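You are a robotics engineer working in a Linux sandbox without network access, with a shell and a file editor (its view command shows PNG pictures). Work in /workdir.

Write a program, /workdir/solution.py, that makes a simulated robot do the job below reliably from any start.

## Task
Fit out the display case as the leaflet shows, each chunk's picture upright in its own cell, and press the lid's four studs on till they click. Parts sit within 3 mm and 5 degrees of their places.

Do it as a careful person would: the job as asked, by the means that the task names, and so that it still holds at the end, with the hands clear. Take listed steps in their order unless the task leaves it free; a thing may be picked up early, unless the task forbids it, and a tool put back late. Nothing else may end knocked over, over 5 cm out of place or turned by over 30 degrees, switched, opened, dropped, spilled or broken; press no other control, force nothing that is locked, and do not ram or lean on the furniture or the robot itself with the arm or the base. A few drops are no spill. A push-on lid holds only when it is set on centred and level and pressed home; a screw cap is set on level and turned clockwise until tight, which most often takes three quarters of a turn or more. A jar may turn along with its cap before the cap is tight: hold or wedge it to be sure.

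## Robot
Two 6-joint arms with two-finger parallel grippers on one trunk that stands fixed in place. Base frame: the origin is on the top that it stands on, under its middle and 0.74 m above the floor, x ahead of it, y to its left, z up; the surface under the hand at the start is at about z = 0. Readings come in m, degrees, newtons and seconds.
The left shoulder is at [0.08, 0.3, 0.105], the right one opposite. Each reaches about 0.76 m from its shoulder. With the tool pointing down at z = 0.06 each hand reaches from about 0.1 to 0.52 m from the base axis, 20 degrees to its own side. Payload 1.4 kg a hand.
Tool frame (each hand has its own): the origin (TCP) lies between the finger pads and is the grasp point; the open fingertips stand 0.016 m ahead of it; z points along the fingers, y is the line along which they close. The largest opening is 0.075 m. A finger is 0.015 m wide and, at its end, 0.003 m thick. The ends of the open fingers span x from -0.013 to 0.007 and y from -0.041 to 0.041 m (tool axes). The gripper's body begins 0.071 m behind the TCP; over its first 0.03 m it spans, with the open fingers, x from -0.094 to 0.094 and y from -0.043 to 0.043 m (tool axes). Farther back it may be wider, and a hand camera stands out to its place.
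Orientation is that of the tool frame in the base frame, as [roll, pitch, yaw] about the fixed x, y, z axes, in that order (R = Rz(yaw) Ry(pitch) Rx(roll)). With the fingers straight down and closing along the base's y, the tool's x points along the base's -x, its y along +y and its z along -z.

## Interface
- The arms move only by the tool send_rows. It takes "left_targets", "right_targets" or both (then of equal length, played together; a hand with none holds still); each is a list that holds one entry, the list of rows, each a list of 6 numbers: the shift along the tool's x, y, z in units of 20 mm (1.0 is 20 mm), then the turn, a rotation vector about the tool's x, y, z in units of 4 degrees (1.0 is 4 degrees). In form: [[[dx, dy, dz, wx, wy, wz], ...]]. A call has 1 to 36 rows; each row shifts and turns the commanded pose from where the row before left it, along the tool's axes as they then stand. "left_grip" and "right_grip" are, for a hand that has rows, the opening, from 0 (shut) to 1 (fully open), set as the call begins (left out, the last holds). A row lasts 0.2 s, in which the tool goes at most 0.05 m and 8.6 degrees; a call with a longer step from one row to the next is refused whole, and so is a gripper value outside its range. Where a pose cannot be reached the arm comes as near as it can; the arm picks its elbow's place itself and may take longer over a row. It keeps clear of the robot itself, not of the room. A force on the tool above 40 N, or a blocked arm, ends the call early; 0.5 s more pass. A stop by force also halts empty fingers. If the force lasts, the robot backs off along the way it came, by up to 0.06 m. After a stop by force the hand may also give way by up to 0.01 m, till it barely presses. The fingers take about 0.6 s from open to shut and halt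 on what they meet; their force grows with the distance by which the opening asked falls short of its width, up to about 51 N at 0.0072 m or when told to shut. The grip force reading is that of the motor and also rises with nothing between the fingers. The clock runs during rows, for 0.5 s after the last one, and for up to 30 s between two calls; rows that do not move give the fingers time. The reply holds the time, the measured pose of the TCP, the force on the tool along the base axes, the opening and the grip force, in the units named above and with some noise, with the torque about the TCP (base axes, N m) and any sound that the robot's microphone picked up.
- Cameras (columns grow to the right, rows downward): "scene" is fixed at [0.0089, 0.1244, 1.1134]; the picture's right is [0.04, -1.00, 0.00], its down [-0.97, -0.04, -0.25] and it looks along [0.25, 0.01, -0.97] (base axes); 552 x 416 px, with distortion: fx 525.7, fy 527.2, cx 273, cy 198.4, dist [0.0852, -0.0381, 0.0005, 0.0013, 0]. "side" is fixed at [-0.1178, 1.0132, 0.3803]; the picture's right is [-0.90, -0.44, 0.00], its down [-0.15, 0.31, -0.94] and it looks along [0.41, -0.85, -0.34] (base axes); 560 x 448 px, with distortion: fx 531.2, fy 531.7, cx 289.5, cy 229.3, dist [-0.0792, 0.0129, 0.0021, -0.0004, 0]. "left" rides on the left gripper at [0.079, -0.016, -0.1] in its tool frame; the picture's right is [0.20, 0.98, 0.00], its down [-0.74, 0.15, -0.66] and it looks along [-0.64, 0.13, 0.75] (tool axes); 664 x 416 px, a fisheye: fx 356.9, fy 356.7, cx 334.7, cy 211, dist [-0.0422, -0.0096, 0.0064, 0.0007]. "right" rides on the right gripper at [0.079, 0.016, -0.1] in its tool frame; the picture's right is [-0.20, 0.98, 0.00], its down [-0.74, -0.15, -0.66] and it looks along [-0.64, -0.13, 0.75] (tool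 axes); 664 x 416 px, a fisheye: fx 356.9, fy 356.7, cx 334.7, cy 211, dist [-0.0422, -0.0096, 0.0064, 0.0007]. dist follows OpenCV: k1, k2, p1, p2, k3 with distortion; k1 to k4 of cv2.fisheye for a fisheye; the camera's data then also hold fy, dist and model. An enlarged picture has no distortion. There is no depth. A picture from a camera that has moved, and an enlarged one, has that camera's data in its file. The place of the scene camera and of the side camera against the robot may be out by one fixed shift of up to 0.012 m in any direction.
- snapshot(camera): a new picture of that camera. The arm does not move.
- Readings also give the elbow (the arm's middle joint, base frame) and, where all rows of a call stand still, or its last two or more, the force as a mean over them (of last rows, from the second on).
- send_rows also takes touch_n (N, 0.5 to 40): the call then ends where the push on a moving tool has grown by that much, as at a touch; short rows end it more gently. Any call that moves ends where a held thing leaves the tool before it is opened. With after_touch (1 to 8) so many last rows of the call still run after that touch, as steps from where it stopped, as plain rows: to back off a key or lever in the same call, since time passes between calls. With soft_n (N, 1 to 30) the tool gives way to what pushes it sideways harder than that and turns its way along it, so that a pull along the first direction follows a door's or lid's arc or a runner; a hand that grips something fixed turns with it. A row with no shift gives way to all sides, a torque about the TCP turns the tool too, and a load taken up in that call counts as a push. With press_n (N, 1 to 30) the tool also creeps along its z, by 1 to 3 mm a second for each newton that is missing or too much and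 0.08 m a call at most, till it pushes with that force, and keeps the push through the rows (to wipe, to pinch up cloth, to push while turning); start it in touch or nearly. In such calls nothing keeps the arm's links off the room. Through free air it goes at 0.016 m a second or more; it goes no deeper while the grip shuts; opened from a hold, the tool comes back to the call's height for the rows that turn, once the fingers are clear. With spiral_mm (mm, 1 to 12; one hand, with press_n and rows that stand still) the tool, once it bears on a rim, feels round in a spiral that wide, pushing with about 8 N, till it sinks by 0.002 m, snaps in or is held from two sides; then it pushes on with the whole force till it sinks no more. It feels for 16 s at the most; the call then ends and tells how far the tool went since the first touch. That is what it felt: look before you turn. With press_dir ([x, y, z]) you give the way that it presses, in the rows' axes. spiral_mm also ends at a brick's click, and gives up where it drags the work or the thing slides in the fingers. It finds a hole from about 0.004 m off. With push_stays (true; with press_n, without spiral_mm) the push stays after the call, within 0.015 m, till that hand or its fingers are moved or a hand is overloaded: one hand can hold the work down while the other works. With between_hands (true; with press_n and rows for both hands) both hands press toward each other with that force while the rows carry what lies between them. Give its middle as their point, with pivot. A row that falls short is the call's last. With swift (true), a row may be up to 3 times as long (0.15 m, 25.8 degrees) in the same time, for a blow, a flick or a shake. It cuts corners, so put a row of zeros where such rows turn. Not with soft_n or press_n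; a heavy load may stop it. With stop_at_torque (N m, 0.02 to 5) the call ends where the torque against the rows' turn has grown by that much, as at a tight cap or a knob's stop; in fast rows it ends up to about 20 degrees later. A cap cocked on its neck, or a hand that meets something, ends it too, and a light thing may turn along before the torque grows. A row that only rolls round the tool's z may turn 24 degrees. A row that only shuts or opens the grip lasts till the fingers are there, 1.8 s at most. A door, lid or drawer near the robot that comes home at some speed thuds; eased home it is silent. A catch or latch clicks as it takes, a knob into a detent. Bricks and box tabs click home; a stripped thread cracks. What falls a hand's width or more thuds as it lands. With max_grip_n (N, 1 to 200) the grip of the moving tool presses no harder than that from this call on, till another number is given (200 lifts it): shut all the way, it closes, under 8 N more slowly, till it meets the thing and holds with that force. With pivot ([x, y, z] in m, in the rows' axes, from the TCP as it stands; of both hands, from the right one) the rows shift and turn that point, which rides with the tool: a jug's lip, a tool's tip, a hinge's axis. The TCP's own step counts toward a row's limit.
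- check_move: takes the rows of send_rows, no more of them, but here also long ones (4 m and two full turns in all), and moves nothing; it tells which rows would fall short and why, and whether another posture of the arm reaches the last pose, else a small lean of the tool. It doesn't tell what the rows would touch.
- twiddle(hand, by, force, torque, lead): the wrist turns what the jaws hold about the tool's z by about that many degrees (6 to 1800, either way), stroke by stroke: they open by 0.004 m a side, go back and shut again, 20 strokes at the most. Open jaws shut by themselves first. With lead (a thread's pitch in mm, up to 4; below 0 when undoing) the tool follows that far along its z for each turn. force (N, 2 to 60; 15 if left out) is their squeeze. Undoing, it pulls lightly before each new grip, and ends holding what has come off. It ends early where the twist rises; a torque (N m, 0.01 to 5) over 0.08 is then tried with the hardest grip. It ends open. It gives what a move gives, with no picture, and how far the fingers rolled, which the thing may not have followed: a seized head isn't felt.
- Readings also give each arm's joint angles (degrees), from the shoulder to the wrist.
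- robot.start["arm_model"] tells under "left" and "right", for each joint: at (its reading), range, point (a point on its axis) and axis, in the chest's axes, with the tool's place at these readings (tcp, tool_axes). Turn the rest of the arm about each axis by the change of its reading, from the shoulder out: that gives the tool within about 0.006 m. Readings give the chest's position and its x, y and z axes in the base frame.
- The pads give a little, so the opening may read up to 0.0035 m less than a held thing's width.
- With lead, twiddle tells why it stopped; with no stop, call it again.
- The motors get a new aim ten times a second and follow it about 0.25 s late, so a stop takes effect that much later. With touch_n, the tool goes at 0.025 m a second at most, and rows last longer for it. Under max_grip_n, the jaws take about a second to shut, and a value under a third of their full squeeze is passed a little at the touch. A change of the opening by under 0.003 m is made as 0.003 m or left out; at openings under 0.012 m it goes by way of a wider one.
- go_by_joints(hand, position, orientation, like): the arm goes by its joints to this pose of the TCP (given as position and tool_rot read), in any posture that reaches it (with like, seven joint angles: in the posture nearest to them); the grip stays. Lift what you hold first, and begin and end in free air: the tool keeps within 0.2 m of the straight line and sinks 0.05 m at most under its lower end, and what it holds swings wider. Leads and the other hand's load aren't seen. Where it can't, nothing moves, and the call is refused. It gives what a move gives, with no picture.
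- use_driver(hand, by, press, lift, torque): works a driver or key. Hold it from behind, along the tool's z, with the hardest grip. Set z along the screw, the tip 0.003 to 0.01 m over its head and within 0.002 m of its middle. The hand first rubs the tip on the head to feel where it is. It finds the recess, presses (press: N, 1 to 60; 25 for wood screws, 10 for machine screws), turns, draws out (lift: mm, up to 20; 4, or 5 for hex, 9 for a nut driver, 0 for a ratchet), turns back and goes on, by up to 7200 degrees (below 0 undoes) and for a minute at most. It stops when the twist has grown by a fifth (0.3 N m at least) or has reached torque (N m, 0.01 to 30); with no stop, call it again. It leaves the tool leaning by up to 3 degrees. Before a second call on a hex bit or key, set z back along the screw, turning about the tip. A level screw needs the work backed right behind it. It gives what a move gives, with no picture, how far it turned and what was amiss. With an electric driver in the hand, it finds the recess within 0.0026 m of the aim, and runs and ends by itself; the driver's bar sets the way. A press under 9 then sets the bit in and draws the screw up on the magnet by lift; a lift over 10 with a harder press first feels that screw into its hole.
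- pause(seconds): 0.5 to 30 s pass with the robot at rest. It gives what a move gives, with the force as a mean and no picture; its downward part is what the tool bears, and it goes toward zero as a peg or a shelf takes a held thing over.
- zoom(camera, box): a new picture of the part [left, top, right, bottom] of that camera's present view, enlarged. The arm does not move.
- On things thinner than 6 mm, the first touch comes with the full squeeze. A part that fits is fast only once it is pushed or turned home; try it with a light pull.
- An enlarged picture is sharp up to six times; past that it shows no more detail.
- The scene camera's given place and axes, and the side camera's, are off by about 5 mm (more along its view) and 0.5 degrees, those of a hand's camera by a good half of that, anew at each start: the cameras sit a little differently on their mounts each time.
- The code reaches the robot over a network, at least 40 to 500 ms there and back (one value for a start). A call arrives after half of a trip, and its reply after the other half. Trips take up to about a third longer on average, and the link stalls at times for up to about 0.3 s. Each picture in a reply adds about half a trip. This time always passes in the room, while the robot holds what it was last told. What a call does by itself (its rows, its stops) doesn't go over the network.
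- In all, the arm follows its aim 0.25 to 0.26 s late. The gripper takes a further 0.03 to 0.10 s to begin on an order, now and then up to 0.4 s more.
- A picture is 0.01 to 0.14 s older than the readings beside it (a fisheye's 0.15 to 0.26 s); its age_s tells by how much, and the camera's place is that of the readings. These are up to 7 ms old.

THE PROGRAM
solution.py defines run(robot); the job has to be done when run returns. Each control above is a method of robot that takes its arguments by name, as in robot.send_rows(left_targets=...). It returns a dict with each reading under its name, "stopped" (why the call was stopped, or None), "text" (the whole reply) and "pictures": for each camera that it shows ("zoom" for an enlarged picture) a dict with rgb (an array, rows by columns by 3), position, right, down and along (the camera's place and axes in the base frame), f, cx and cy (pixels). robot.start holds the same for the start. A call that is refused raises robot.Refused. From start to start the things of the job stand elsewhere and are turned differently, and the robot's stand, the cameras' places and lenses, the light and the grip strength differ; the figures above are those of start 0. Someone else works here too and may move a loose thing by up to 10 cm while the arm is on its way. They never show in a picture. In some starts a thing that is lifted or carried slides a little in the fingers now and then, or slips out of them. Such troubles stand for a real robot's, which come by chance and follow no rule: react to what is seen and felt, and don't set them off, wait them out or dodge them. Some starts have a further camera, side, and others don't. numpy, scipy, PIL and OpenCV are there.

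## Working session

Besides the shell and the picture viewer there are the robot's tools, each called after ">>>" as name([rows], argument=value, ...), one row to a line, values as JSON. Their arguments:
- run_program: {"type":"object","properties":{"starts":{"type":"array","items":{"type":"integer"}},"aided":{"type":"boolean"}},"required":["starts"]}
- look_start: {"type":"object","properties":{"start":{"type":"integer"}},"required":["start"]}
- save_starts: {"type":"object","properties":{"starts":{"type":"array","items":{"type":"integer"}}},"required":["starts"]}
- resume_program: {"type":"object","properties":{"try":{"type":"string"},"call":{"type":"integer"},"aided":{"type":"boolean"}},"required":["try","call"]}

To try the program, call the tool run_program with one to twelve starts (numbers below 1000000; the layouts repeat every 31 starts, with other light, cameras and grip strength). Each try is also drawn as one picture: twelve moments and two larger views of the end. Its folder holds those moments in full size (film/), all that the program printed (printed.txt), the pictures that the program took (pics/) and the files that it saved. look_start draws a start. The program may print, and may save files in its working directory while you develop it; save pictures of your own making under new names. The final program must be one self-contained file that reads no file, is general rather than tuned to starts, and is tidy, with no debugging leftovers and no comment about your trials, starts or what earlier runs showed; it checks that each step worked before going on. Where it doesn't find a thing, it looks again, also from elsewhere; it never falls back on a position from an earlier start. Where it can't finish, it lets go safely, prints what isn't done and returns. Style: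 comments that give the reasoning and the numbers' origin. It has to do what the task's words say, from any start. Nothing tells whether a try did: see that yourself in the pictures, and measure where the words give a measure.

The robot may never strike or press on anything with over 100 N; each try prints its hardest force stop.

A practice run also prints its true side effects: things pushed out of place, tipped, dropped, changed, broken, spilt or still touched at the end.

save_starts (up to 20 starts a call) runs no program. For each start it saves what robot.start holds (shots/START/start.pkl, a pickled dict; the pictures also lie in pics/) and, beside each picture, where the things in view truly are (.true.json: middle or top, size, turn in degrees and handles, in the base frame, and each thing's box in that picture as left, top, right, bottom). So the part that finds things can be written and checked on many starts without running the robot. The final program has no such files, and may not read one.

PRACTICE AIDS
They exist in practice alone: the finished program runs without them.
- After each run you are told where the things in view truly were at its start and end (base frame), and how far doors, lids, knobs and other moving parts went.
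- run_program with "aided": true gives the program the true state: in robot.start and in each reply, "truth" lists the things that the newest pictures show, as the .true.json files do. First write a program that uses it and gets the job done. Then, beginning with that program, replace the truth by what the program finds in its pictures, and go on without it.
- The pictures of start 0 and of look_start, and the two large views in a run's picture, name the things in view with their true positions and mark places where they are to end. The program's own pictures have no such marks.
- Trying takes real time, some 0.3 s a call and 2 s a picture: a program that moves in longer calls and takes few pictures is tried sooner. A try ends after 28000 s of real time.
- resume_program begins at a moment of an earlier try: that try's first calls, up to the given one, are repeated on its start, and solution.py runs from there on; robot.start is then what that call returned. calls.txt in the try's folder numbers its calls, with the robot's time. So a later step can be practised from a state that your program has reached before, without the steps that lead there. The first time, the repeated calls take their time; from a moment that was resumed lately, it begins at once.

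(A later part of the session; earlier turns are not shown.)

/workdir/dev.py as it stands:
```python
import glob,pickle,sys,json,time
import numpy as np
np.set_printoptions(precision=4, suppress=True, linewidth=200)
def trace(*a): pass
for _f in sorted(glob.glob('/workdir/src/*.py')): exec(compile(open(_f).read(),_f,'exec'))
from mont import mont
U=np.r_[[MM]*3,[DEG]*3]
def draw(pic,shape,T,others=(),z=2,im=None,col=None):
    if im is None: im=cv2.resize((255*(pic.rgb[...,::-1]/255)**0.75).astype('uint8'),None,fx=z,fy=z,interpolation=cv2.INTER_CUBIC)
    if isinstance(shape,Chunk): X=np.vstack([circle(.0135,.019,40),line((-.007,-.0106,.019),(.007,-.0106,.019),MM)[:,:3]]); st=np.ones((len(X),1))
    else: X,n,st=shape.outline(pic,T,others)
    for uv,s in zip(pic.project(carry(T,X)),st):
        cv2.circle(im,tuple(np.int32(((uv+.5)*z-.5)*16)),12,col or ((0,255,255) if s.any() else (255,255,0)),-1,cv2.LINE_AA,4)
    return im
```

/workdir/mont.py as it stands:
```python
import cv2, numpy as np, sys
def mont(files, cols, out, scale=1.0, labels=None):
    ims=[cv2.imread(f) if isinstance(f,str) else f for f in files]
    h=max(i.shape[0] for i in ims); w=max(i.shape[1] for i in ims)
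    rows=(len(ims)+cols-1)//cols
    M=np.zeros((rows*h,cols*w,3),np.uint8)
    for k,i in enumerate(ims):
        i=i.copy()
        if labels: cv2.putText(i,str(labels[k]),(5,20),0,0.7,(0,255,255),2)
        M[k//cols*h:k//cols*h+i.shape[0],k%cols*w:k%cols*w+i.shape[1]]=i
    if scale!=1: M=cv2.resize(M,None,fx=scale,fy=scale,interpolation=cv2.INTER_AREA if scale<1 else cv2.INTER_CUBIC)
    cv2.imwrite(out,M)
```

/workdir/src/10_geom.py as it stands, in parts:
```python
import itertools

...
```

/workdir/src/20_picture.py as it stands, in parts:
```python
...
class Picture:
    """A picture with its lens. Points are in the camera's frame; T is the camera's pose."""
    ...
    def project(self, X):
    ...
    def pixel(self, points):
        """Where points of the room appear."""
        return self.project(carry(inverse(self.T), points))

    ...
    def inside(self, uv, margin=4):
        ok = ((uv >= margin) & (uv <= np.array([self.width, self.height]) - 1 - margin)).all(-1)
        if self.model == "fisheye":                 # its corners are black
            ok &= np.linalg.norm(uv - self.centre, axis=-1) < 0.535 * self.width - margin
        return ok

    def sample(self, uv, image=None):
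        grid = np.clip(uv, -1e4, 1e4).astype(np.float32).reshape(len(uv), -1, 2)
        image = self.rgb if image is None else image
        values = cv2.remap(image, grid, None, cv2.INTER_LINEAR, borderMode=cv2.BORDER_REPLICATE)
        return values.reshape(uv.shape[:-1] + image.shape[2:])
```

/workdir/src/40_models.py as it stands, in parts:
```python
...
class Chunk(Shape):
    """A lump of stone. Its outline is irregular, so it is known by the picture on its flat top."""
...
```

>>> run_program(starts=[0,2,4,6,12,16,19,20,22,24,25,29], aided=true)

```text
start 0: the program ran to its end; ended at 24 s after 22 calls; force stops 0; side effects: none; picture: runs/010_start0/film.png
truly, at the start (base frame, m): display case middle [0.363, 0.103, 0.024], turned -176.0 degrees; long divider middle [0.249, 0.432, 0.019], turned -110.0 degrees; short divider middle [0.159, 0.465, 0.019], turned -110.0 degrees; short divider middle [0.189, 0.454, 0.019], turned -110.0 degrees; short divider middle [0.219, 0.443, 0.019], turned -110.0 degrees; red painted chunk middle [0.191, 0.226, 0.01], turned -88.0 degrees; yellow painted chunk middle [0.093, 0.0, 0.01], turned 175.0 degrees; blue painted chunk middle [0.348, -0.129, 0.01], turned 149.0 degrees; pink painted chunk middle [0.434, 0.325, 0.01], turned 30.0 degrees; green painted chunk middle [0.15, -0.174, 0.01], turned 97.0 degrees; black painted chunk middle [0.329, -0.037, 0.01], turned 19.0 degrees; orange painted chunk middle [0.321, -0.21, 0.01], turned -28.0 degrees; purple painted chunk middle [0.228, -0.159, 0.01], turned 4.0 degrees; clear lid middle [0.559, -0.132, 0.012], turned -2.0 degrees; press stud middle [0.098, 0.561, 0.008], turned 155.0 degrees; press stud middle [0.407, 0.451, 0.008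], turned -112.0 degrees
truly, at the end (base frame, m): display case middle [0.363, 0.103, 0.024], turned -176.0 degrees; long divider middle [0.249, 0.432, 0.019], turned -110.0 degrees; short divider middle [0.159, 0.465, 0.019], turned -110.0 degrees; short divider middle [0.189, 0.454, 0.019], turned -110.0 degrees; short divider middle [0.219, 0.443, 0.019], turned -110.0 degrees; red painted chunk middle [0.191, 0.226, 0.01], turned -88.0 degrees; yellow painted chunk middle [0.093, 0.0, 0.01], turned 175.0 degrees; blue painted chunk middle [0.348, -0.129, 0.01], turned 149.0 degrees; pink painted chunk middle [0.434, 0.325, 0.01], turned 30.0 degrees; green painted chunk middle [0.15, -0.174, 0.01], turned 97.0 degrees; black painted chunk middle [0.329, -0.037, 0.01], turned 19.0 degrees; orange painted chunk middle [0.321, -0.21, 0.01], turned -28.0 degrees; purple painted chunk middle [0.228, -0.159, 0.01], turned 4.0 degrees; clear lid middle [0.559, -0.132, 0.012], turned -2.0 degrees; press stud middle [0.098, 0.561, 0.008], turned 155.0 degrees; press stud middle [0.407, 0.451, 0.008], turned -112.0 degrees

start 2: the program ran to its end; ended at 28 s after 22 calls; force stops 0; side effects: none; picture: runs/010_start2/film.png
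truly, at the start (base frame, m): display case middle [0.325, -0.19, 0.024], turned 101.0 degrees; long divider middle [0.336, 0.135, 0.019], turned -72.0 degrees; short divider middle [0.245, 0.105, 0.019], turned -72.0 degrees; short divider middle [0.275, 0.115, 0.019], turned -72.0 degrees; short divider middle [0.306, 0.125, 0.019], turned -72.0 degrees; red painted chunk middle [0.277, -0.436, 0.01], turned -55.0 degrees; yellow painted chunk middle [0.095, -0.608, 0.01], turned -172.0 degrees; blue painted chunk middle [0.333, -0.546, 0.01], turned -15.0 degrees; pink painted chunk middle [0.177, -0.464, 0.01], turned 157.0 degrees; green painted chunk middle [0.125, -0.353, 0.01], turned 84.0 degrees; black painted chunk middle [0.468, -0.327, 0.01], turned 15.0 degrees; orange painted chunk middle [0.521, -0.574, 0.01], turned -161.0 degrees; purple painted chunk middle [0.436, -0.656, 0.01], turned 129.0 degrees; clear lid middle [0.529, -0.454, 0.012], turned -177.0 degrees; press stud middle [0.218, 0.009, 0.008], turned 19.0 degrees; press stud middle [0.141, -0.047, 0.008], turned -63.0 degrees
truly, at the end (base frame, m): display case middle [0.325, -0.19, 0.024], turned 101.0 degrees; long divider middle [0.336, 0.135, 0.019], turned -72.0 degrees; short divider middle [0.245, 0.105, 0.019], turned -72.0 degrees; short divider middle [0.275, 0.115, 0.019], turned -72.0 degrees; short divider middle [0.306, 0.125, 0.019], turned -72.0 degrees; red painted chunk middle [0.277, -0.436, 0.01], turned -55.0 degrees; yellow painted chunk middle [0.095, -0.608, 0.01], turned -172.0 degrees; blue painted chunk middle [0.333, -0.546, 0.01], turned -15.0 degrees; pink painted chunk middle [0.177, -0.464, 0.01], turned 157.0 degrees; green painted chunk middle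 [0.125, -0.353, 0.01], turned 84.0 degrees; black painted chunk middle [0.468, -0.327, 0.01], turned 15.0 degrees; orange painted chunk middle [0.521, -0.574, 0.01], turned -161.0 degrees; purple painted chunk middle [0.436, -0.656, 0.01], turned 129.0 degrees; clear lid middle [0.529, -0.454, 0.012], turned -177.0 degrees; press stud middle [0.218, 0.009, 0.008], turned 19.0 degrees; press stud middle [0.141, -0.047, 0.008], turned -63.0 degrees

start 4: the program ran to its end; ended at 27 s after 22 calls; force stops 0; side effects: none; picture: runs/010_start4/film.png
truly, at the start (base frame, m): display case middle [0.281, 0.072, 0.024], turned 0.0 degrees; long divider middle [0.338, 0.357, 0.019], turned -90.0 degrees; short divider middle [0.242, 0.357, 0.019], turned -90.0 degrees; short divider middle [0.274, 0.357, 0.019], turned -90.0 degrees; short divider middle [0.306, 0.357, 0.019], turned -90.0 degrees; red painted chunk middle [0.181, -0.285, 0.01], turned 78.0 degrees; yellow painted chunk middle [0.294, -0.105, 0.01], turned -62.0 degrees; blue painted chunk middle [0.178, -0.457, 0.01], turned 153.0 degrees; pink painted chunk middle [0.304, -0.382, 0.01], turned 127.0 degrees; green painted chunk middle [0.352, -0.516, 0.01], turned 100.0 degrees; black painted chunk middle [0.283, -0.169, 0.01], turned -16.0 degrees; orange painted chunk middle [0.277, -0.536, 0.01], turned 30.0 degrees; purple painted chunk middle [0.174, -0.165, 0.01], turned -126.0 degrees; clear lid middle [0.559, -0.336, 0.012], turned 129.0 degrees; press stud middle [0.304, 0.182, 0.008], turned -127.0 degrees; press stud middle [0.446, 0.234, 0.008], turned 18.0 degrees
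truly, at the end (base frame, m): display case middle [0.281, 0.072, 0.024], turned 0.0 degrees; long divider middle [0.338, 0.357, 0.019], turned -90.0 degrees; short divider middle [0.242, 0.357, 0.019], turned -90.0 degrees; short divider middle [0.274, 0.357, 0.019], turned -90.0 degrees; short divider middle [0.306, 0.357, 0.019], turned -90.0 degrees; red painted chunk middle [0.181, -0.285, 0.01], turned 78.0 degrees; yellow painted chunk middle [0.294, -0.105, 0.01], turned -62.0 degrees; blue painted chunk middle [0.178, -0.457, 0.01], turned 153.0 degrees; pink painted chunk middle [0.304, -0.382, 0.01], turned 127.0 degrees; green painted chunk middle [0.352, -0.516, 0.01], turned 100.0 degrees; black painted chunk middle [0.283, -0.169, 0.01], turned -16.0 degrees; orange painted chunk middle [0.277, -0.536, 0.01], turned 30.0 degrees; purple painted chunk middle [0.174, -0.165, 0.01], turned -126.0 degrees; clear lid middle [0.559, -0.336, 0.012], turned 129.0 degrees; press stud middle [0.304, 0.182, 0.008], turned -127.0 degrees; press stud middle [0.446, 0.234, 0.008], turned 18.0 degrees

start 6: the program ran to its end; ended at 38 s after 22 calls; force stops 0; side effects: none; picture: runs/010_start6/film.png
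truly, at the start (base frame, m): display case middle [0.24, 0.172, 0.024], turned -79.0 degrees; long divider middle [0.246, 0.568, 0.019], turned -86.0 degrees; short divider middle [0.151, 0.561, 0.019], turned -86.0 degrees; short divider middle [0.182, 0.563, 0.019], turned -86.0 degrees; short divider middle [0.214, 0.565, 0.019], turned -86.0 degrees; red painted chunk middle [0.383, 0.125, 0.01], turned -144.0 degrees; yellow painted chunk middle [0.279, -0.261, 0.01], turned 84.0 degrees; blue painted chunk middle [0.262, -0.089, 0.01], turned -117.0 degrees; pink painted chunk middle [0.113, -0.167, 0.01], turned 172.0 degrees; green painted chunk middle [0.182, -0.077, 0.01], turned 175.0 degrees; black painted chunk middle [0.276, -0.167, 0.01], turned -37.0 degrees; orange painted chunk middle [0.187, -0.156, 0.01], turned -32.0 degrees; purple painted chunk middle [0.013, 0.087, 0.01], turned -63.0 degrees; clear lid middle [0.477, -0.178, 0.012], turned -58.0 degrees; press stud middle [0.007, 0.364, 0.008], turned -113.0 degrees; press stud middle [0.403, 0.49, 0.008], turned 106.0 degrees
truly, at the end (base frame, m): display case middle [0.24, 0.172, 0.024], turned -79.0 degrees; long divider middle [0.246, 0.568, 0.019], turned -86.0 degrees; short divider middle [0.151, 0.561, 0.019], turned -86.0 degrees; short divider middle [0.182, 0.563, 0.019], turned -86.0 degrees; short divider middle [0.214, 0.565, 0.019], turned -86.0 degrees; red painted chunk middle [0.383, 0.125, 0.01], turned -144.0 degrees; yellow painted chunk middle [0.279, -0.261, 0.01], turned 84.0 degrees; blue painted chunk middle [0.262, -0.089, 0.01], turned -117.0 degrees; pink painted chunk middle [0.113, -0.167, 0.01], turned 172.0 degrees; green painted chunk middle [0.182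, -0.077, 0.01], turned 175.0 degrees; black painted chunk middle [0.276, -0.167, 0.01], turned -37.0 degrees; orange painted chunk middle [0.187, -0.156, 0.01], turned -32.0 degrees; purple painted chunk middle [0.013, 0.087, 0.01], turned -63.0 degrees; clear lid middle [0.477, -0.178, 0.012], turned -58.0 degrees; press stud middle [0.007, 0.364, 0.008], turned -113.0 degrees; press stud middle [0.403, 0.49, 0.008], turned 106.0 degrees

start 12: the program ran to its end; ended at 24 s after 22 calls; force stops 0; side effects: none; picture: runs/010_start12/film.png
truly, at the start (base frame, m): display case middle [0.367, 0.193, 0.024], turned -76.0 degrees; long divider middle [0.227, 0.39, 0.019], turned -95.0 degrees; short divider middle [0.131, 0.398, 0.019], turned -95.0 degrees; short divider middle [0.163, 0.395, 0.019], turned -95.0 degrees; short divider middle [0.195, 0.392, 0.019], turned -95.0 degrees; red painted chunk middle [0.129, 0.079, 0.01], turned -90.0 degrees; yellow painted chunk middle [0.135, 0.146, 0.01], turned 35.0 degrees; blue painted chunk middle [0.31, -0.043, 0.01], turned 79.0 degrees; pink painted chunk middle [0.139, 0.251, 0.01], turned -70.0 degrees; green painted chunk middle [0.214, -0.148, 0.01], turned -29.0 degrees; black painted chunk middle [0.308, -0.214, 0.01], turned -22.0 degrees; orange painted chunk middle [0.241, -0.017, 0.01], turned 83.0 degrees; purple painted chunk middle [0.186, -0.063, 0.01], turned 57.0 degrees; clear lid middle [0.622, -0.146, 0.012], turned -100.0 degrees; press stud middle [0.397, 0.658, 0.008], turned -110.0 degrees; press stud middle [0.43, 0.434, 0.008], turned 120.0 degrees
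truly, at the end (base frame, m): display case middle [0.367, 0.193, 0.024], turned -76.0 degrees; long divider middle [0.227, 0.39, 0.019], turned -95.0 degrees; short divider middle [0.131, 0.398, 0.019], turned -95.0 degrees; short divider middle [0.163, 0.395, 0.019], turned -95.0 degrees; short divider middle [0.195, 0.392, 0.019], turned -95.0 degrees; red painted chunk middle [0.129, 0.079, 0.01], turned -90.0 degrees; yellow painted chunk middle [0.135, 0.146, 0.01], turned 35.0 degrees; blue painted chunk middle [0.31, -0.043, 0.01], turned 79.0 degrees; pink painted chunk middle [0.139, 0.251, 0.01], turned -70.0 degrees; green painted chunk middle [0.214, -0.148, 0.01], turned -29.0 degrees; black painted chunk middle [0.308, -0.214, 0.01], turned -22.0 degrees; orange painted chunk middle [0.241, -0.017, 0.01], turned 83.0 degrees; purple painted chunk middle [0.186, -0.063, 0.01], turned 57.0 degrees; clear lid middle [0.622, -0.146, 0.012], turned -100.0 degrees; press stud middle [0.397, 0.658, 0.008], turned -110.0 degrees; press stud middle [0.43, 0.434, 0.008], turned 120.0 degrees

start 16: the program ran to its end; ended at 29 s after 22 calls; force stops 0; side effects: none; picture: runs/010_start16/film.png
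truly, at the start (base frame, m): display case middle [0.266, -0.027, 0.024], turned -179.0 degrees; long divider middle [0.376, 0.216, 0.019], turned -91.0 degrees; short divider middle [0.28, 0.217, 0.019], turned -91.0 degrees; short divider middle [0.312, 0.216, 0.019], turned -91.0 degrees; short divider middle [0.344, 0.216, 0.019], turned -91.0 degrees; red painted chunk middle [0.38, -0.613, 0.01], turned -104.0 degrees; yellow painted chunk middle [0.288, -0.147, 0.01], turned 125.0 degrees; blue painted chunk middle [0.17, -0.274, 0.01], turned 176.0 degrees; pink painted chunk middle [0.166, -0.185, 0.01], turned 72.0 degrees; green painted chunk middle [0.368, -0.265, 0.01], turned -38.0 degrees; black painted chunk middle [0.296, -0.262, 0.01], turned 158.0 degrees; orange painted chunk middle [0.355, -0.48, 0.01], turned 33.0 degrees; purple painted chunk middle [0.465, -0.177, 0.01], turned -52.0 degrees; clear lid middle [0.572, -0.546, 0.012], turned 70.0 degrees; press stud middle [0.222, 0.323, 0.008], turned -2.0 degrees; press stud middle [0.429, 0.207, 0.008], turned 154.0 degrees
truly, at the end (base frame, m): display case middle [0.266, -0.027, 0.024], turned -179.0 degrees; long divider middle [0.376, 0.216, 0.019], turned -91.0 degrees; short divider middle [0.28, 0.217, 0.019], turned -91.0 degrees; short divider middle [0.312, 0.216, 0.019], turned -91.0 degrees; short divider middle [0.344, 0.216, 0.019], turned -91.0 degrees; red painted chunk middle [0.38, -0.613, 0.01], turned -104.0 degrees; yellow painted chunk middle [0.288, -0.147, 0.01], turned 125.0 degrees; blue painted chunk middle [0.17, -0.274, 0.01], turned 176.0 degrees; pink painted chunk middle [0.166, -0.185, 0.01], turned 72.0 degrees; green painted chunk middle [0.368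, -0.265, 0.01], turned -38.0 degrees; black painted chunk middle [0.296, -0.262, 0.01], turned 158.0 degrees; orange painted chunk middle [0.355, -0.48, 0.01], turned 33.0 degrees; purple painted chunk middle [0.465, -0.177, 0.01], turned -52.0 degrees; clear lid middle [0.572, -0.546, 0.012], turned 70.0 degrees; press stud middle [0.222, 0.323, 0.008], turned -2.0 degrees; press stud middle [0.429, 0.207, 0.008], turned 154.0 degrees

start 19: the program ran to its end; ended at 24 s after 22 calls; force stops 0; side effects: none; picture: runs/010_start19/film.png
truly, at the start (base frame, m): display case middle [0.287, 0.152, 0.024], turned -171.0 degrees; long divider middle [0.399, 0.464, 0.019], turned -84.0 degrees; short divider middle [0.303, 0.453, 0.019], turned -84.0 degrees; short divider middle [0.335, 0.457, 0.019], turned -84.0 degrees; short divider middle [0.367, 0.46, 0.019], turned -84.0 degrees; red painted chunk middle [0.249, -0.258, 0.01], turned -32.0 degrees; yellow painted chunk middle [0.387, -0.187, 0.01], turned -72.0 degrees; blue painted chunk middle [0.132, -0.238, 0.01], turned 20.0 degrees; pink painted chunk middle [0.323, -0.242, 0.01], turned 67.0 degrees; green painted chunk middle [0.265, -0.034, 0.01], turned 143.0 degrees; black painted chunk middle [0.111, -0.078, 0.01], turned 50.0 degrees; orange painted chunk middle [0.092, -0.158, 0.01], turned -141.0 degrees; purple painted chunk middle [0.343, -0.032, 0.01], turned 16.0 degrees; clear lid middle [0.581, -0.206, 0.012], turned 72.0 degrees; press stud middle [0.454, 0.336, 0.008], turned -80.0 degrees; press stud middle [0.45, 0.376, 0.008], turned -70.0 degrees
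truly, at the end (base frame, m): display case middle [0.287, 0.152, 0.024], turned -171.0 degrees; long divider middle [0.399, 0.464, 0.019], turned -84.0 degrees; short divider middle [0.303, 0.453, 0.019], turned -84.0 degrees; short divider middle [0.335, 0.457, 0.019], turned -84.0 degrees; short divider middle [0.367, 0.46, 0.019], turned -84.0 degrees; red painted chunk middle [0.249, -0.258, 0.01], turned -32.0 degrees; yellow painted chunk middle [0.387, -0.187, 0.01], turned -72.0 degrees; blue painted chunk middle [0.132, -0.238, 0.01], turned 20.0 degrees; pink painted chunk middle [0.323, -0.242, 0.01], turned 67.0 degrees; green painted chunk middle [0.265, -0.034, 0.01], turned 143.0 degrees; black painted chunk middle [0.111, -0.078, 0.01], turned 50.0 degrees; orange painted chunk middle [0.092, -0.158, 0.01], turned -141.0 degrees; purple painted chunk middle [0.343, -0.032, 0.01], turned 16.0 degrees; clear lid middle [0.581, -0.206, 0.012], turned 72.0 degrees; press stud middle [0.454, 0.336, 0.008], turned -80.0 degrees; press stud middle [0.45, 0.376, 0.008], turned -70.0 degrees

start 20: the program ran to its end; ended at 25 s after 22 calls; force stops 0; side effects: none; picture: runs/010_start20/film.png
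truly, at the start (base frame, m): display case middle [0.166, 0.024, 0.024], turned 98.0 degrees; long divider middle [0.402, 0.313, 0.019], turned -99.0 degrees; short divider middle [0.308, 0.329, 0.019], turned -99.0 degrees; short divider middle [0.339, 0.323, 0.019], turned -99.0 degrees; short divider middle [0.371, 0.318, 0.019], turned -99.0 degrees; yellow painted chunk middle [0.239, -0.29, 0.01], turned -58.0 degrees; blue painted chunk middle [0.318, -0.154, 0.01], turned -105.0 degrees; pink painted chunk middle [0.182, -0.434, 0.01], turned -156.0 degrees; green painted chunk middle [0.406, -0.342, 0.01], turned 18.0 degrees; black painted chunk middle [0.234, -0.199, 0.01], turned -124.0 degrees; orange painted chunk middle [0.309, -0.22, 0.01], turned 63.0 degrees; purple painted chunk middle [0.355, -0.277, 0.01], turned 88.0 degrees; clear lid middle [0.58, -0.367, 0.012], turned -63.0 degrees; press stud middle [0.619, 0.312, 0.008], turned 104.0 degrees; press stud middle [0.343, 0.136, 0.008], turned 108.0 degrees; press stud middle [0.233, 0.352, 0.008], turned 168.0 degrees
truly, at the end (base frame, m): display case middle [0.166, 0.024, 0.024], turned 98.0 degrees; long divider middle [0.402, 0.313, 0.019], turned -99.0 degrees; short divider middle [0.308, 0.329, 0.019], turned -99.0 degrees; short divider middle [0.339, 0.323, 0.019], turned -99.0 degrees; short divider middle [0.371, 0.318, 0.019], turned -99.0 degrees; red painted chunk middle [0.162, -0.358, 0.01], turned -157.0 degrees; yellow painted chunk middle [0.239, -0.29, 0.01], turned -58.0 degrees; blue painted chunk middle [0.318, -0.154, 0.01], turned -105.0 degrees; pink painted chunk middle [0.182, -0.434, 0.01], turned -156.0 degrees; green painted chunk middle [0.406,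 -0.342, 0.01], turned 18.0 degrees; black painted chunk middle [0.234, -0.199, 0.01], turned -124.0 degrees; orange painted chunk middle [0.309, -0.22, 0.01], turned 63.0 degrees; purple painted chunk middle [0.355, -0.277, 0.01], turned 88.0 degrees; clear lid middle [0.58, -0.367, 0.012], turned -63.0 degrees; press stud middle [0.619, 0.312, 0.008], turned 104.0 degrees; press stud middle [0.343, 0.136, 0.008], turned 108.0 degrees

start 22: the program ran to its end; ended at 26 s after 22 calls; force stops 0; side effects: none; picture: runs/010_start22/film.png
truly, at the start (base frame, m): display case middle [0.233, -0.118, 0.024], turned 107.0 degrees; long divider middle [0.32, 0.235, 0.019], turned -90.0 degrees; short divider middle [0.224, 0.235, 0.019], turned -90.0 degrees; short divider middle [0.256, 0.235, 0.019], turned -90.0 degrees; short divider middle [0.288, 0.235, 0.019], turned -90.0 degrees; red painted chunk middle [0.319, -0.649, 0.01], turned -67.0 degrees; yellow painted chunk middle [0.169, -0.488, 0.01], turned 144.0 degrees; blue painted chunk middle [0.187, -0.642, 0.01], turned -128.0 degrees; pink painted chunk middle [0.3, -0.463, 0.01], turned 2.0 degrees; green painted chunk middle [0.52, -0.304, 0.01], turned -99.0 degrees; black painted chunk middle [0.403, -0.263, 0.01], turned -121.0 degrees; orange painted chunk middle [0.323, -0.4, 0.01], turned 0.0 degrees; purple painted chunk middle [0.407, -0.1, 0.01], turned -45.0 degrees; clear lid middle [0.506, -0.544, 0.012], turned 122.0 degrees; press stud middle [0.087, 0.103, 0.008], turned 179.0 degrees; press stud middle [0.577, 0.275, 0.008], turned -14.0 degrees
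truly, at the end (base frame, m): display case middle [0.233, -0.118, 0.024], turned 107.0 degrees; long divider middle [0.32, 0.235, 0.019], turned -90.0 degrees; short divider middle [0.224, 0.235, 0.019], turned -90.0 degrees; short divider middle [0.256, 0.235, 0.019], turned -90.0 degrees; short divider middle [0.288, 0.235, 0.019], turned -90.0 degrees; red painted chunk middle [0.319, -0.649, 0.01], turned -67.0 degrees; yellow painted chunk middle [0.169, -0.488, 0.01], turned 144.0 degrees; blue painted chunk middle [0.187, -0.642, 0.01], turned -128.0 degrees; pink painted chunk middle [0.3, -0.463, 0.01], turned 2.0 degrees; green painted chunk middle [0.52, -0.304, 0.01], turned -99.0 degrees; black painted chunk middle [0.403, -0.263, 0.01], turned -121.0 degrees; orange painted chunk middle [0.323, -0.4, 0.01], turned 0.0 degrees; purple painted chunk middle [0.407, -0.1, 0.01], turned -45.0 degrees; clear lid middle [0.506, -0.544, 0.012], turned 122.0 degrees; press stud middle [0.087, 0.103, 0.008], turned 179.0 degrees; press stud middle [0.577, 0.275, 0.008], turned -14.0 degrees

start 24: the program ran to its end; ended at 24 s after 22 calls; force stops 0; side effects: none; picture: runs/010_start24/film.png
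truly, at the start (base frame, m): display case middle [0.333, -0.023, 0.024], turned 99.0 degrees; long divider middle [0.371, 0.352, 0.019], turned -88.0 degrees; short divider middle [0.275, 0.349, 0.019], turned -88.0 degrees; short divider middle [0.307, 0.35, 0.019], turned -88.0 degrees; short divider middle [0.339, 0.351, 0.019], turned -88.0 degrees; red painted chunk middle [0.49, -0.141, 0.01], turned 46.0 degrees; yellow painted chunk middle [0.376, -0.223, 0.01], turned 151.0 degrees; blue painted chunk middle [0.318, -0.421, 0.01], turned -19.0 degrees; pink painted chunk middle [0.176, -0.061, 0.01], turned 156.0 degrees; green painted chunk middle [0.17, -0.219, 0.01], turned 119.0 degrees; black painted chunk middle [0.261, -0.528, 0.01], turned 112.0 degrees; orange painted chunk middle [0.391, -0.565, 0.01], turned -131.0 degrees; purple painted chunk middle [0.211, -0.384, 0.01], turned -154.0 degrees; clear lid middle [0.509, -0.366, 0.012], turned 84.0 degrees; press stud middle [0.084, 0.091, 0.008], turned 161.0 degrees; press stud middle [0.255, 0.228, 0.008], turned -10.0 degrees
truly, at the end (base frame, m): display case middle [0.333, -0.023, 0.024], turned 99.0 degrees; long divider middle [0.371, 0.352, 0.019], turned -88.0 degrees; short divider middle [0.275, 0.349, 0.019], turned -88.0 degrees; short divider middle [0.307, 0.35, 0.019], turned -88.0 degrees; short divider middle [0.339, 0.351, 0.019], turned -88.0 degrees; red painted chunk middle [0.49, -0.141, 0.01], turned 46.0 degrees; yellow painted chunk middle [0.376, -0.223, 0.01], turned 151.0 degrees; blue painted chunk middle [0.318, -0.421, 0.01], turned -19.0 degrees; pink painted chunk middle [0.176, -0.061, 0.01], turned 156.0 degrees; green painted chunk middle [0.17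, -0.219, 0.01], turned 119.0 degrees; black painted chunk middle [0.261, -0.528, 0.01], turned 112.0 degrees; orange painted chunk middle [0.391, -0.565, 0.01], turned -131.0 degrees; purple painted chunk middle [0.211, -0.384, 0.01], turned -154.0 degrees; clear lid middle [0.509, -0.366, 0.012], turned 84.0 degrees; press stud middle [0.084, 0.091, 0.008], turned 161.0 degrees; press stud middle [0.255, 0.228, 0.008], turned -10.0 degrees

start 25: the program ran to its end; ended at 25 s after 22 calls; force stops 0; side effects: none; picture: runs/010_start25/film.png
truly, at the start (base frame, m): display case middle [0.359, 0.214, 0.024], turned -95.0 degrees; long divider middle [0.262, 0.529, 0.019], turned -106.0 degrees; short divider middle [0.169, 0.555, 0.019], turned -106.0 degrees; short divider middle [0.2, 0.547, 0.019], turned -106.0 degrees; short divider middle [0.231, 0.538, 0.019], turned -106.0 degrees; red painted chunk middle [0.141, -0.176, 0.01], turned 51.0 degrees; yellow painted chunk middle [0.206, 0.145, 0.01], turned 113.0 degrees; blue painted chunk middle [0.211, -0.2, 0.01], turned -79.0 degrees; pink painted chunk middle [0.093, 0.005, 0.01], turned 0.0 degrees; green painted chunk middle [0.259, -0.033, 0.01], turned 44.0 degrees; black painted chunk middle [0.315, -0.107, 0.01], turned 78.0 degrees; orange painted chunk middle [0.184, -0.276, 0.01], turned -27.0 degrees; purple painted chunk middle [0.229, -0.094, 0.01], turned -145.0 degrees; clear lid middle [0.468, -0.124, 0.012], turned -81.0 degrees; press stud middle [0.634, 0.599, 0.008], turned -45.0 degrees; press stud middle [0.501, 0.328, 0.008], turned -156.0 degrees
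truly, at the end (base frame, m): display case middle [0.359, 0.214, 0.024], turned -95.0 degrees; long divider middle [0.262, 0.529, 0.019], turned -106.0 degrees; short divider middle [0.169, 0.555, 0.019], turned -106.0 degrees; short divider middle [0.2, 0.547, 0.019], turned -106.0 degrees; short divider middle [0.231, 0.538, 0.019], turned -106.0 degrees; red painted chunk middle [0.141, -0.176, 0.01], turned 51.0 degrees; yellow painted chunk middle [0.206, 0.145, 0.01], turned 113.0 degrees; blue painted chunk middle [0.211, -0.2, 0.01], turned -79.0 degrees; pink painted chunk middle [0.093, 0.005, 0.01], turned 0.0 degrees; green painted chunk middle [0.259, -0.033, 0.01], turned 44.0 degrees; black painted chunk middle [0.315, -0.107, 0.01], turned 78.0 degrees; orange painted chunk middle [0.184, -0.276, 0.01], turned -27.0 degrees; purple painted chunk middle [0.229, -0.094, 0.01], turned -145.0 degrees; clear lid middle [0.468, -0.124, 0.012], turned -81.0 degrees; press stud middle [0.634, 0.599, 0.008], turned -45.0 degrees; press stud middle [0.501, 0.328, 0.008], turned -156.0 degrees

start 29: the program ran to its end; ended at 24 s after 22 calls; force stops 0; side effects: none; picture: runs/010_start29/film.png
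truly, at the start (base frame, m): display case middle [0.351, 0.208, 0.024], turned -87.0 degrees; long divider middle [0.425, 0.555, 0.019], turned -95.0 degrees; short divider middle [0.329, 0.564, 0.019], turned -95.0 degrees; short divider middle [0.361, 0.561, 0.019], turned -95.0 degrees; short divider middle [0.393, 0.558, 0.019], turned -95.0 degrees; red painted chunk middle [0.451, -0.232, 0.01], turned 151.0 degrees; yellow painted chunk middle [0.215, 0.075, 0.01], turned -155.0 degrees; blue painted chunk middle [0.167, -0.106, 0.01], turned -9.0 degrees; pink painted chunk middle [0.475, 0.151, 0.01], turned 6.0 degrees; green painted chunk middle [0.148, -0.176, 0.01], turned -111.0 degrees; black painted chunk middle [0.205, -0.291, 0.01], turned -19.0 degrees; orange painted chunk middle [0.298, -0.275, 0.01], turned 60.0 degrees; purple painted chunk middle [0.328, -0.077, 0.01], turned -139.0 degrees; clear lid middle [0.556, -0.083, 0.012], turned -10.0 degrees; press stud middle [0.365, 0.444, 0.008], turned 167.0 degrees; press stud middle [0.245, 0.332, 0.008], turned -23.0 degrees
truly, at the end (base frame, m): display case middle [0.351, 0.208, 0.024], turned -87.0 degrees; long divider middle [0.425, 0.555, 0.019], turned -95.0 degrees; short divider middle [0.329, 0.564, 0.019], turned -95.0 degrees; short divider middle [0.361, 0.561, 0.019], turned -95.0 degrees; short divider middle [0.393, 0.558, 0.019], turned -95.0 degrees; red painted chunk middle [0.451, -0.232, 0.01], turned 151.0 degrees; yellow painted chunk middle [0.215, 0.075, 0.01], turned -155.0 degrees; blue painted chunk middle [0.167, -0.106, 0.01], turned -9.0 degrees; pink painted chunk middle [0.475, 0.151, 0.01], turned 6.0 degrees; green painted chunk middle [0.148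, -0.176, 0.01], turned -111.0 degrees; black painted chunk middle [0.205, -0.291, 0.01], turned -19.0 degrees; orange painted chunk middle [0.298, -0.275, 0.01], turned 60.0 degrees; purple painted chunk middle [0.328, -0.077, 0.01], turned -139.0 degrees; clear lid middle [0.556, -0.083, 0.012], turned -10.0 degrees; press stud middle [0.365, 0.444, 0.008], turned 167.0 degrees; press stud middle [0.245, 0.332, 0.008], turned -23.0 degrees
```

```bash
cd /workdir
cat > src/45_find.py <<'E'
# ---------------------------------------------------------------- finding things anywhere in a picture

def mosaic(whole, tiles, scale=2.6):
    """One sharp picture from enlarged parts of a camera's view, each exposed like the whole view."""
    size = int(whole.width * scale), int(whole.height * scale)
    result = copy.copy(whole)
    result.model, (result.width, result.height) = None, size
    result.focal, result.centre = whole.focal * scale * 0.96, (whole.centre + 0.5) * scale - 0.5
    rays = result.rays(np.stack(np.meshgrid(*map(np.arange, size)), -1))
    uv = whole.project(rays)
    result.rgb = whole.sample(uv) * whole.inside(uv, 0)[..., None]
    for tile in tiles:
        uv = tile.project(rays)
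        part = tile.inside(uv, 2)
        sharp = tile.sample(uv)[part]
        result.rgb[part] = sharp * np.median((result.rgb[part] + 1) / (sharp + 1), 0)
    return result


E
sed -i 's/^import itertools/import copy\nimport itertools/' src/10_geom.py
cat > f0.py <<'E'
from dev import *
ims=[]
for s in (0,2,4,6,12,16,19,20,22,24,25,29):
    d=pickle.load(open(f'runs/010_start{s}/log.pkl','rb')); t=time.time()
    m=mosaic(Picture(d['base']),[Picture(p) for b,p in d['tiles']]); dt=time.time()-t
    pickle.dump(m.__dict__,open(f'v/mos{s}.pkl','wb'))
    P=np.stack(np.broadcast_arrays(np.arange(.8,-.15,-.003)[:,None],np.arange(.9,-.85,-.003)[None],0),-1); uv=m.pixel(P)
    ims.append(np.uint8(np.clip(m.sample(uv)*m.inside(uv)[...,None],0,255))[...,::-1])
    if s==19: cv2.imwrite('v/b.png',np.clip(m.rgb[250:750,:,::-1],0,255))
print(dt,[np.abs(Picture(p).T-m.T).max().round(4) for b,p in d['tiles']])
mont(ims,3,'v/a.png',.9,(0,2,4,6,12,16,19,20,22,24,25,29))
E
python f0.py
```

```text
1.7844953536987305 [np.float64(0.0), np.float64(0.0), np.float64(0.0), np.float64(0.0), np.float64(0.0), np.float64(0.0), np.float64(0.0), np.float64(0.0), np.float64(0.0)][ WARN:0@13.617] global loadsave.cpp:1063 imwrite_ Unsupported depth image for selected encoder is fallbacked to CV_8U.
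```

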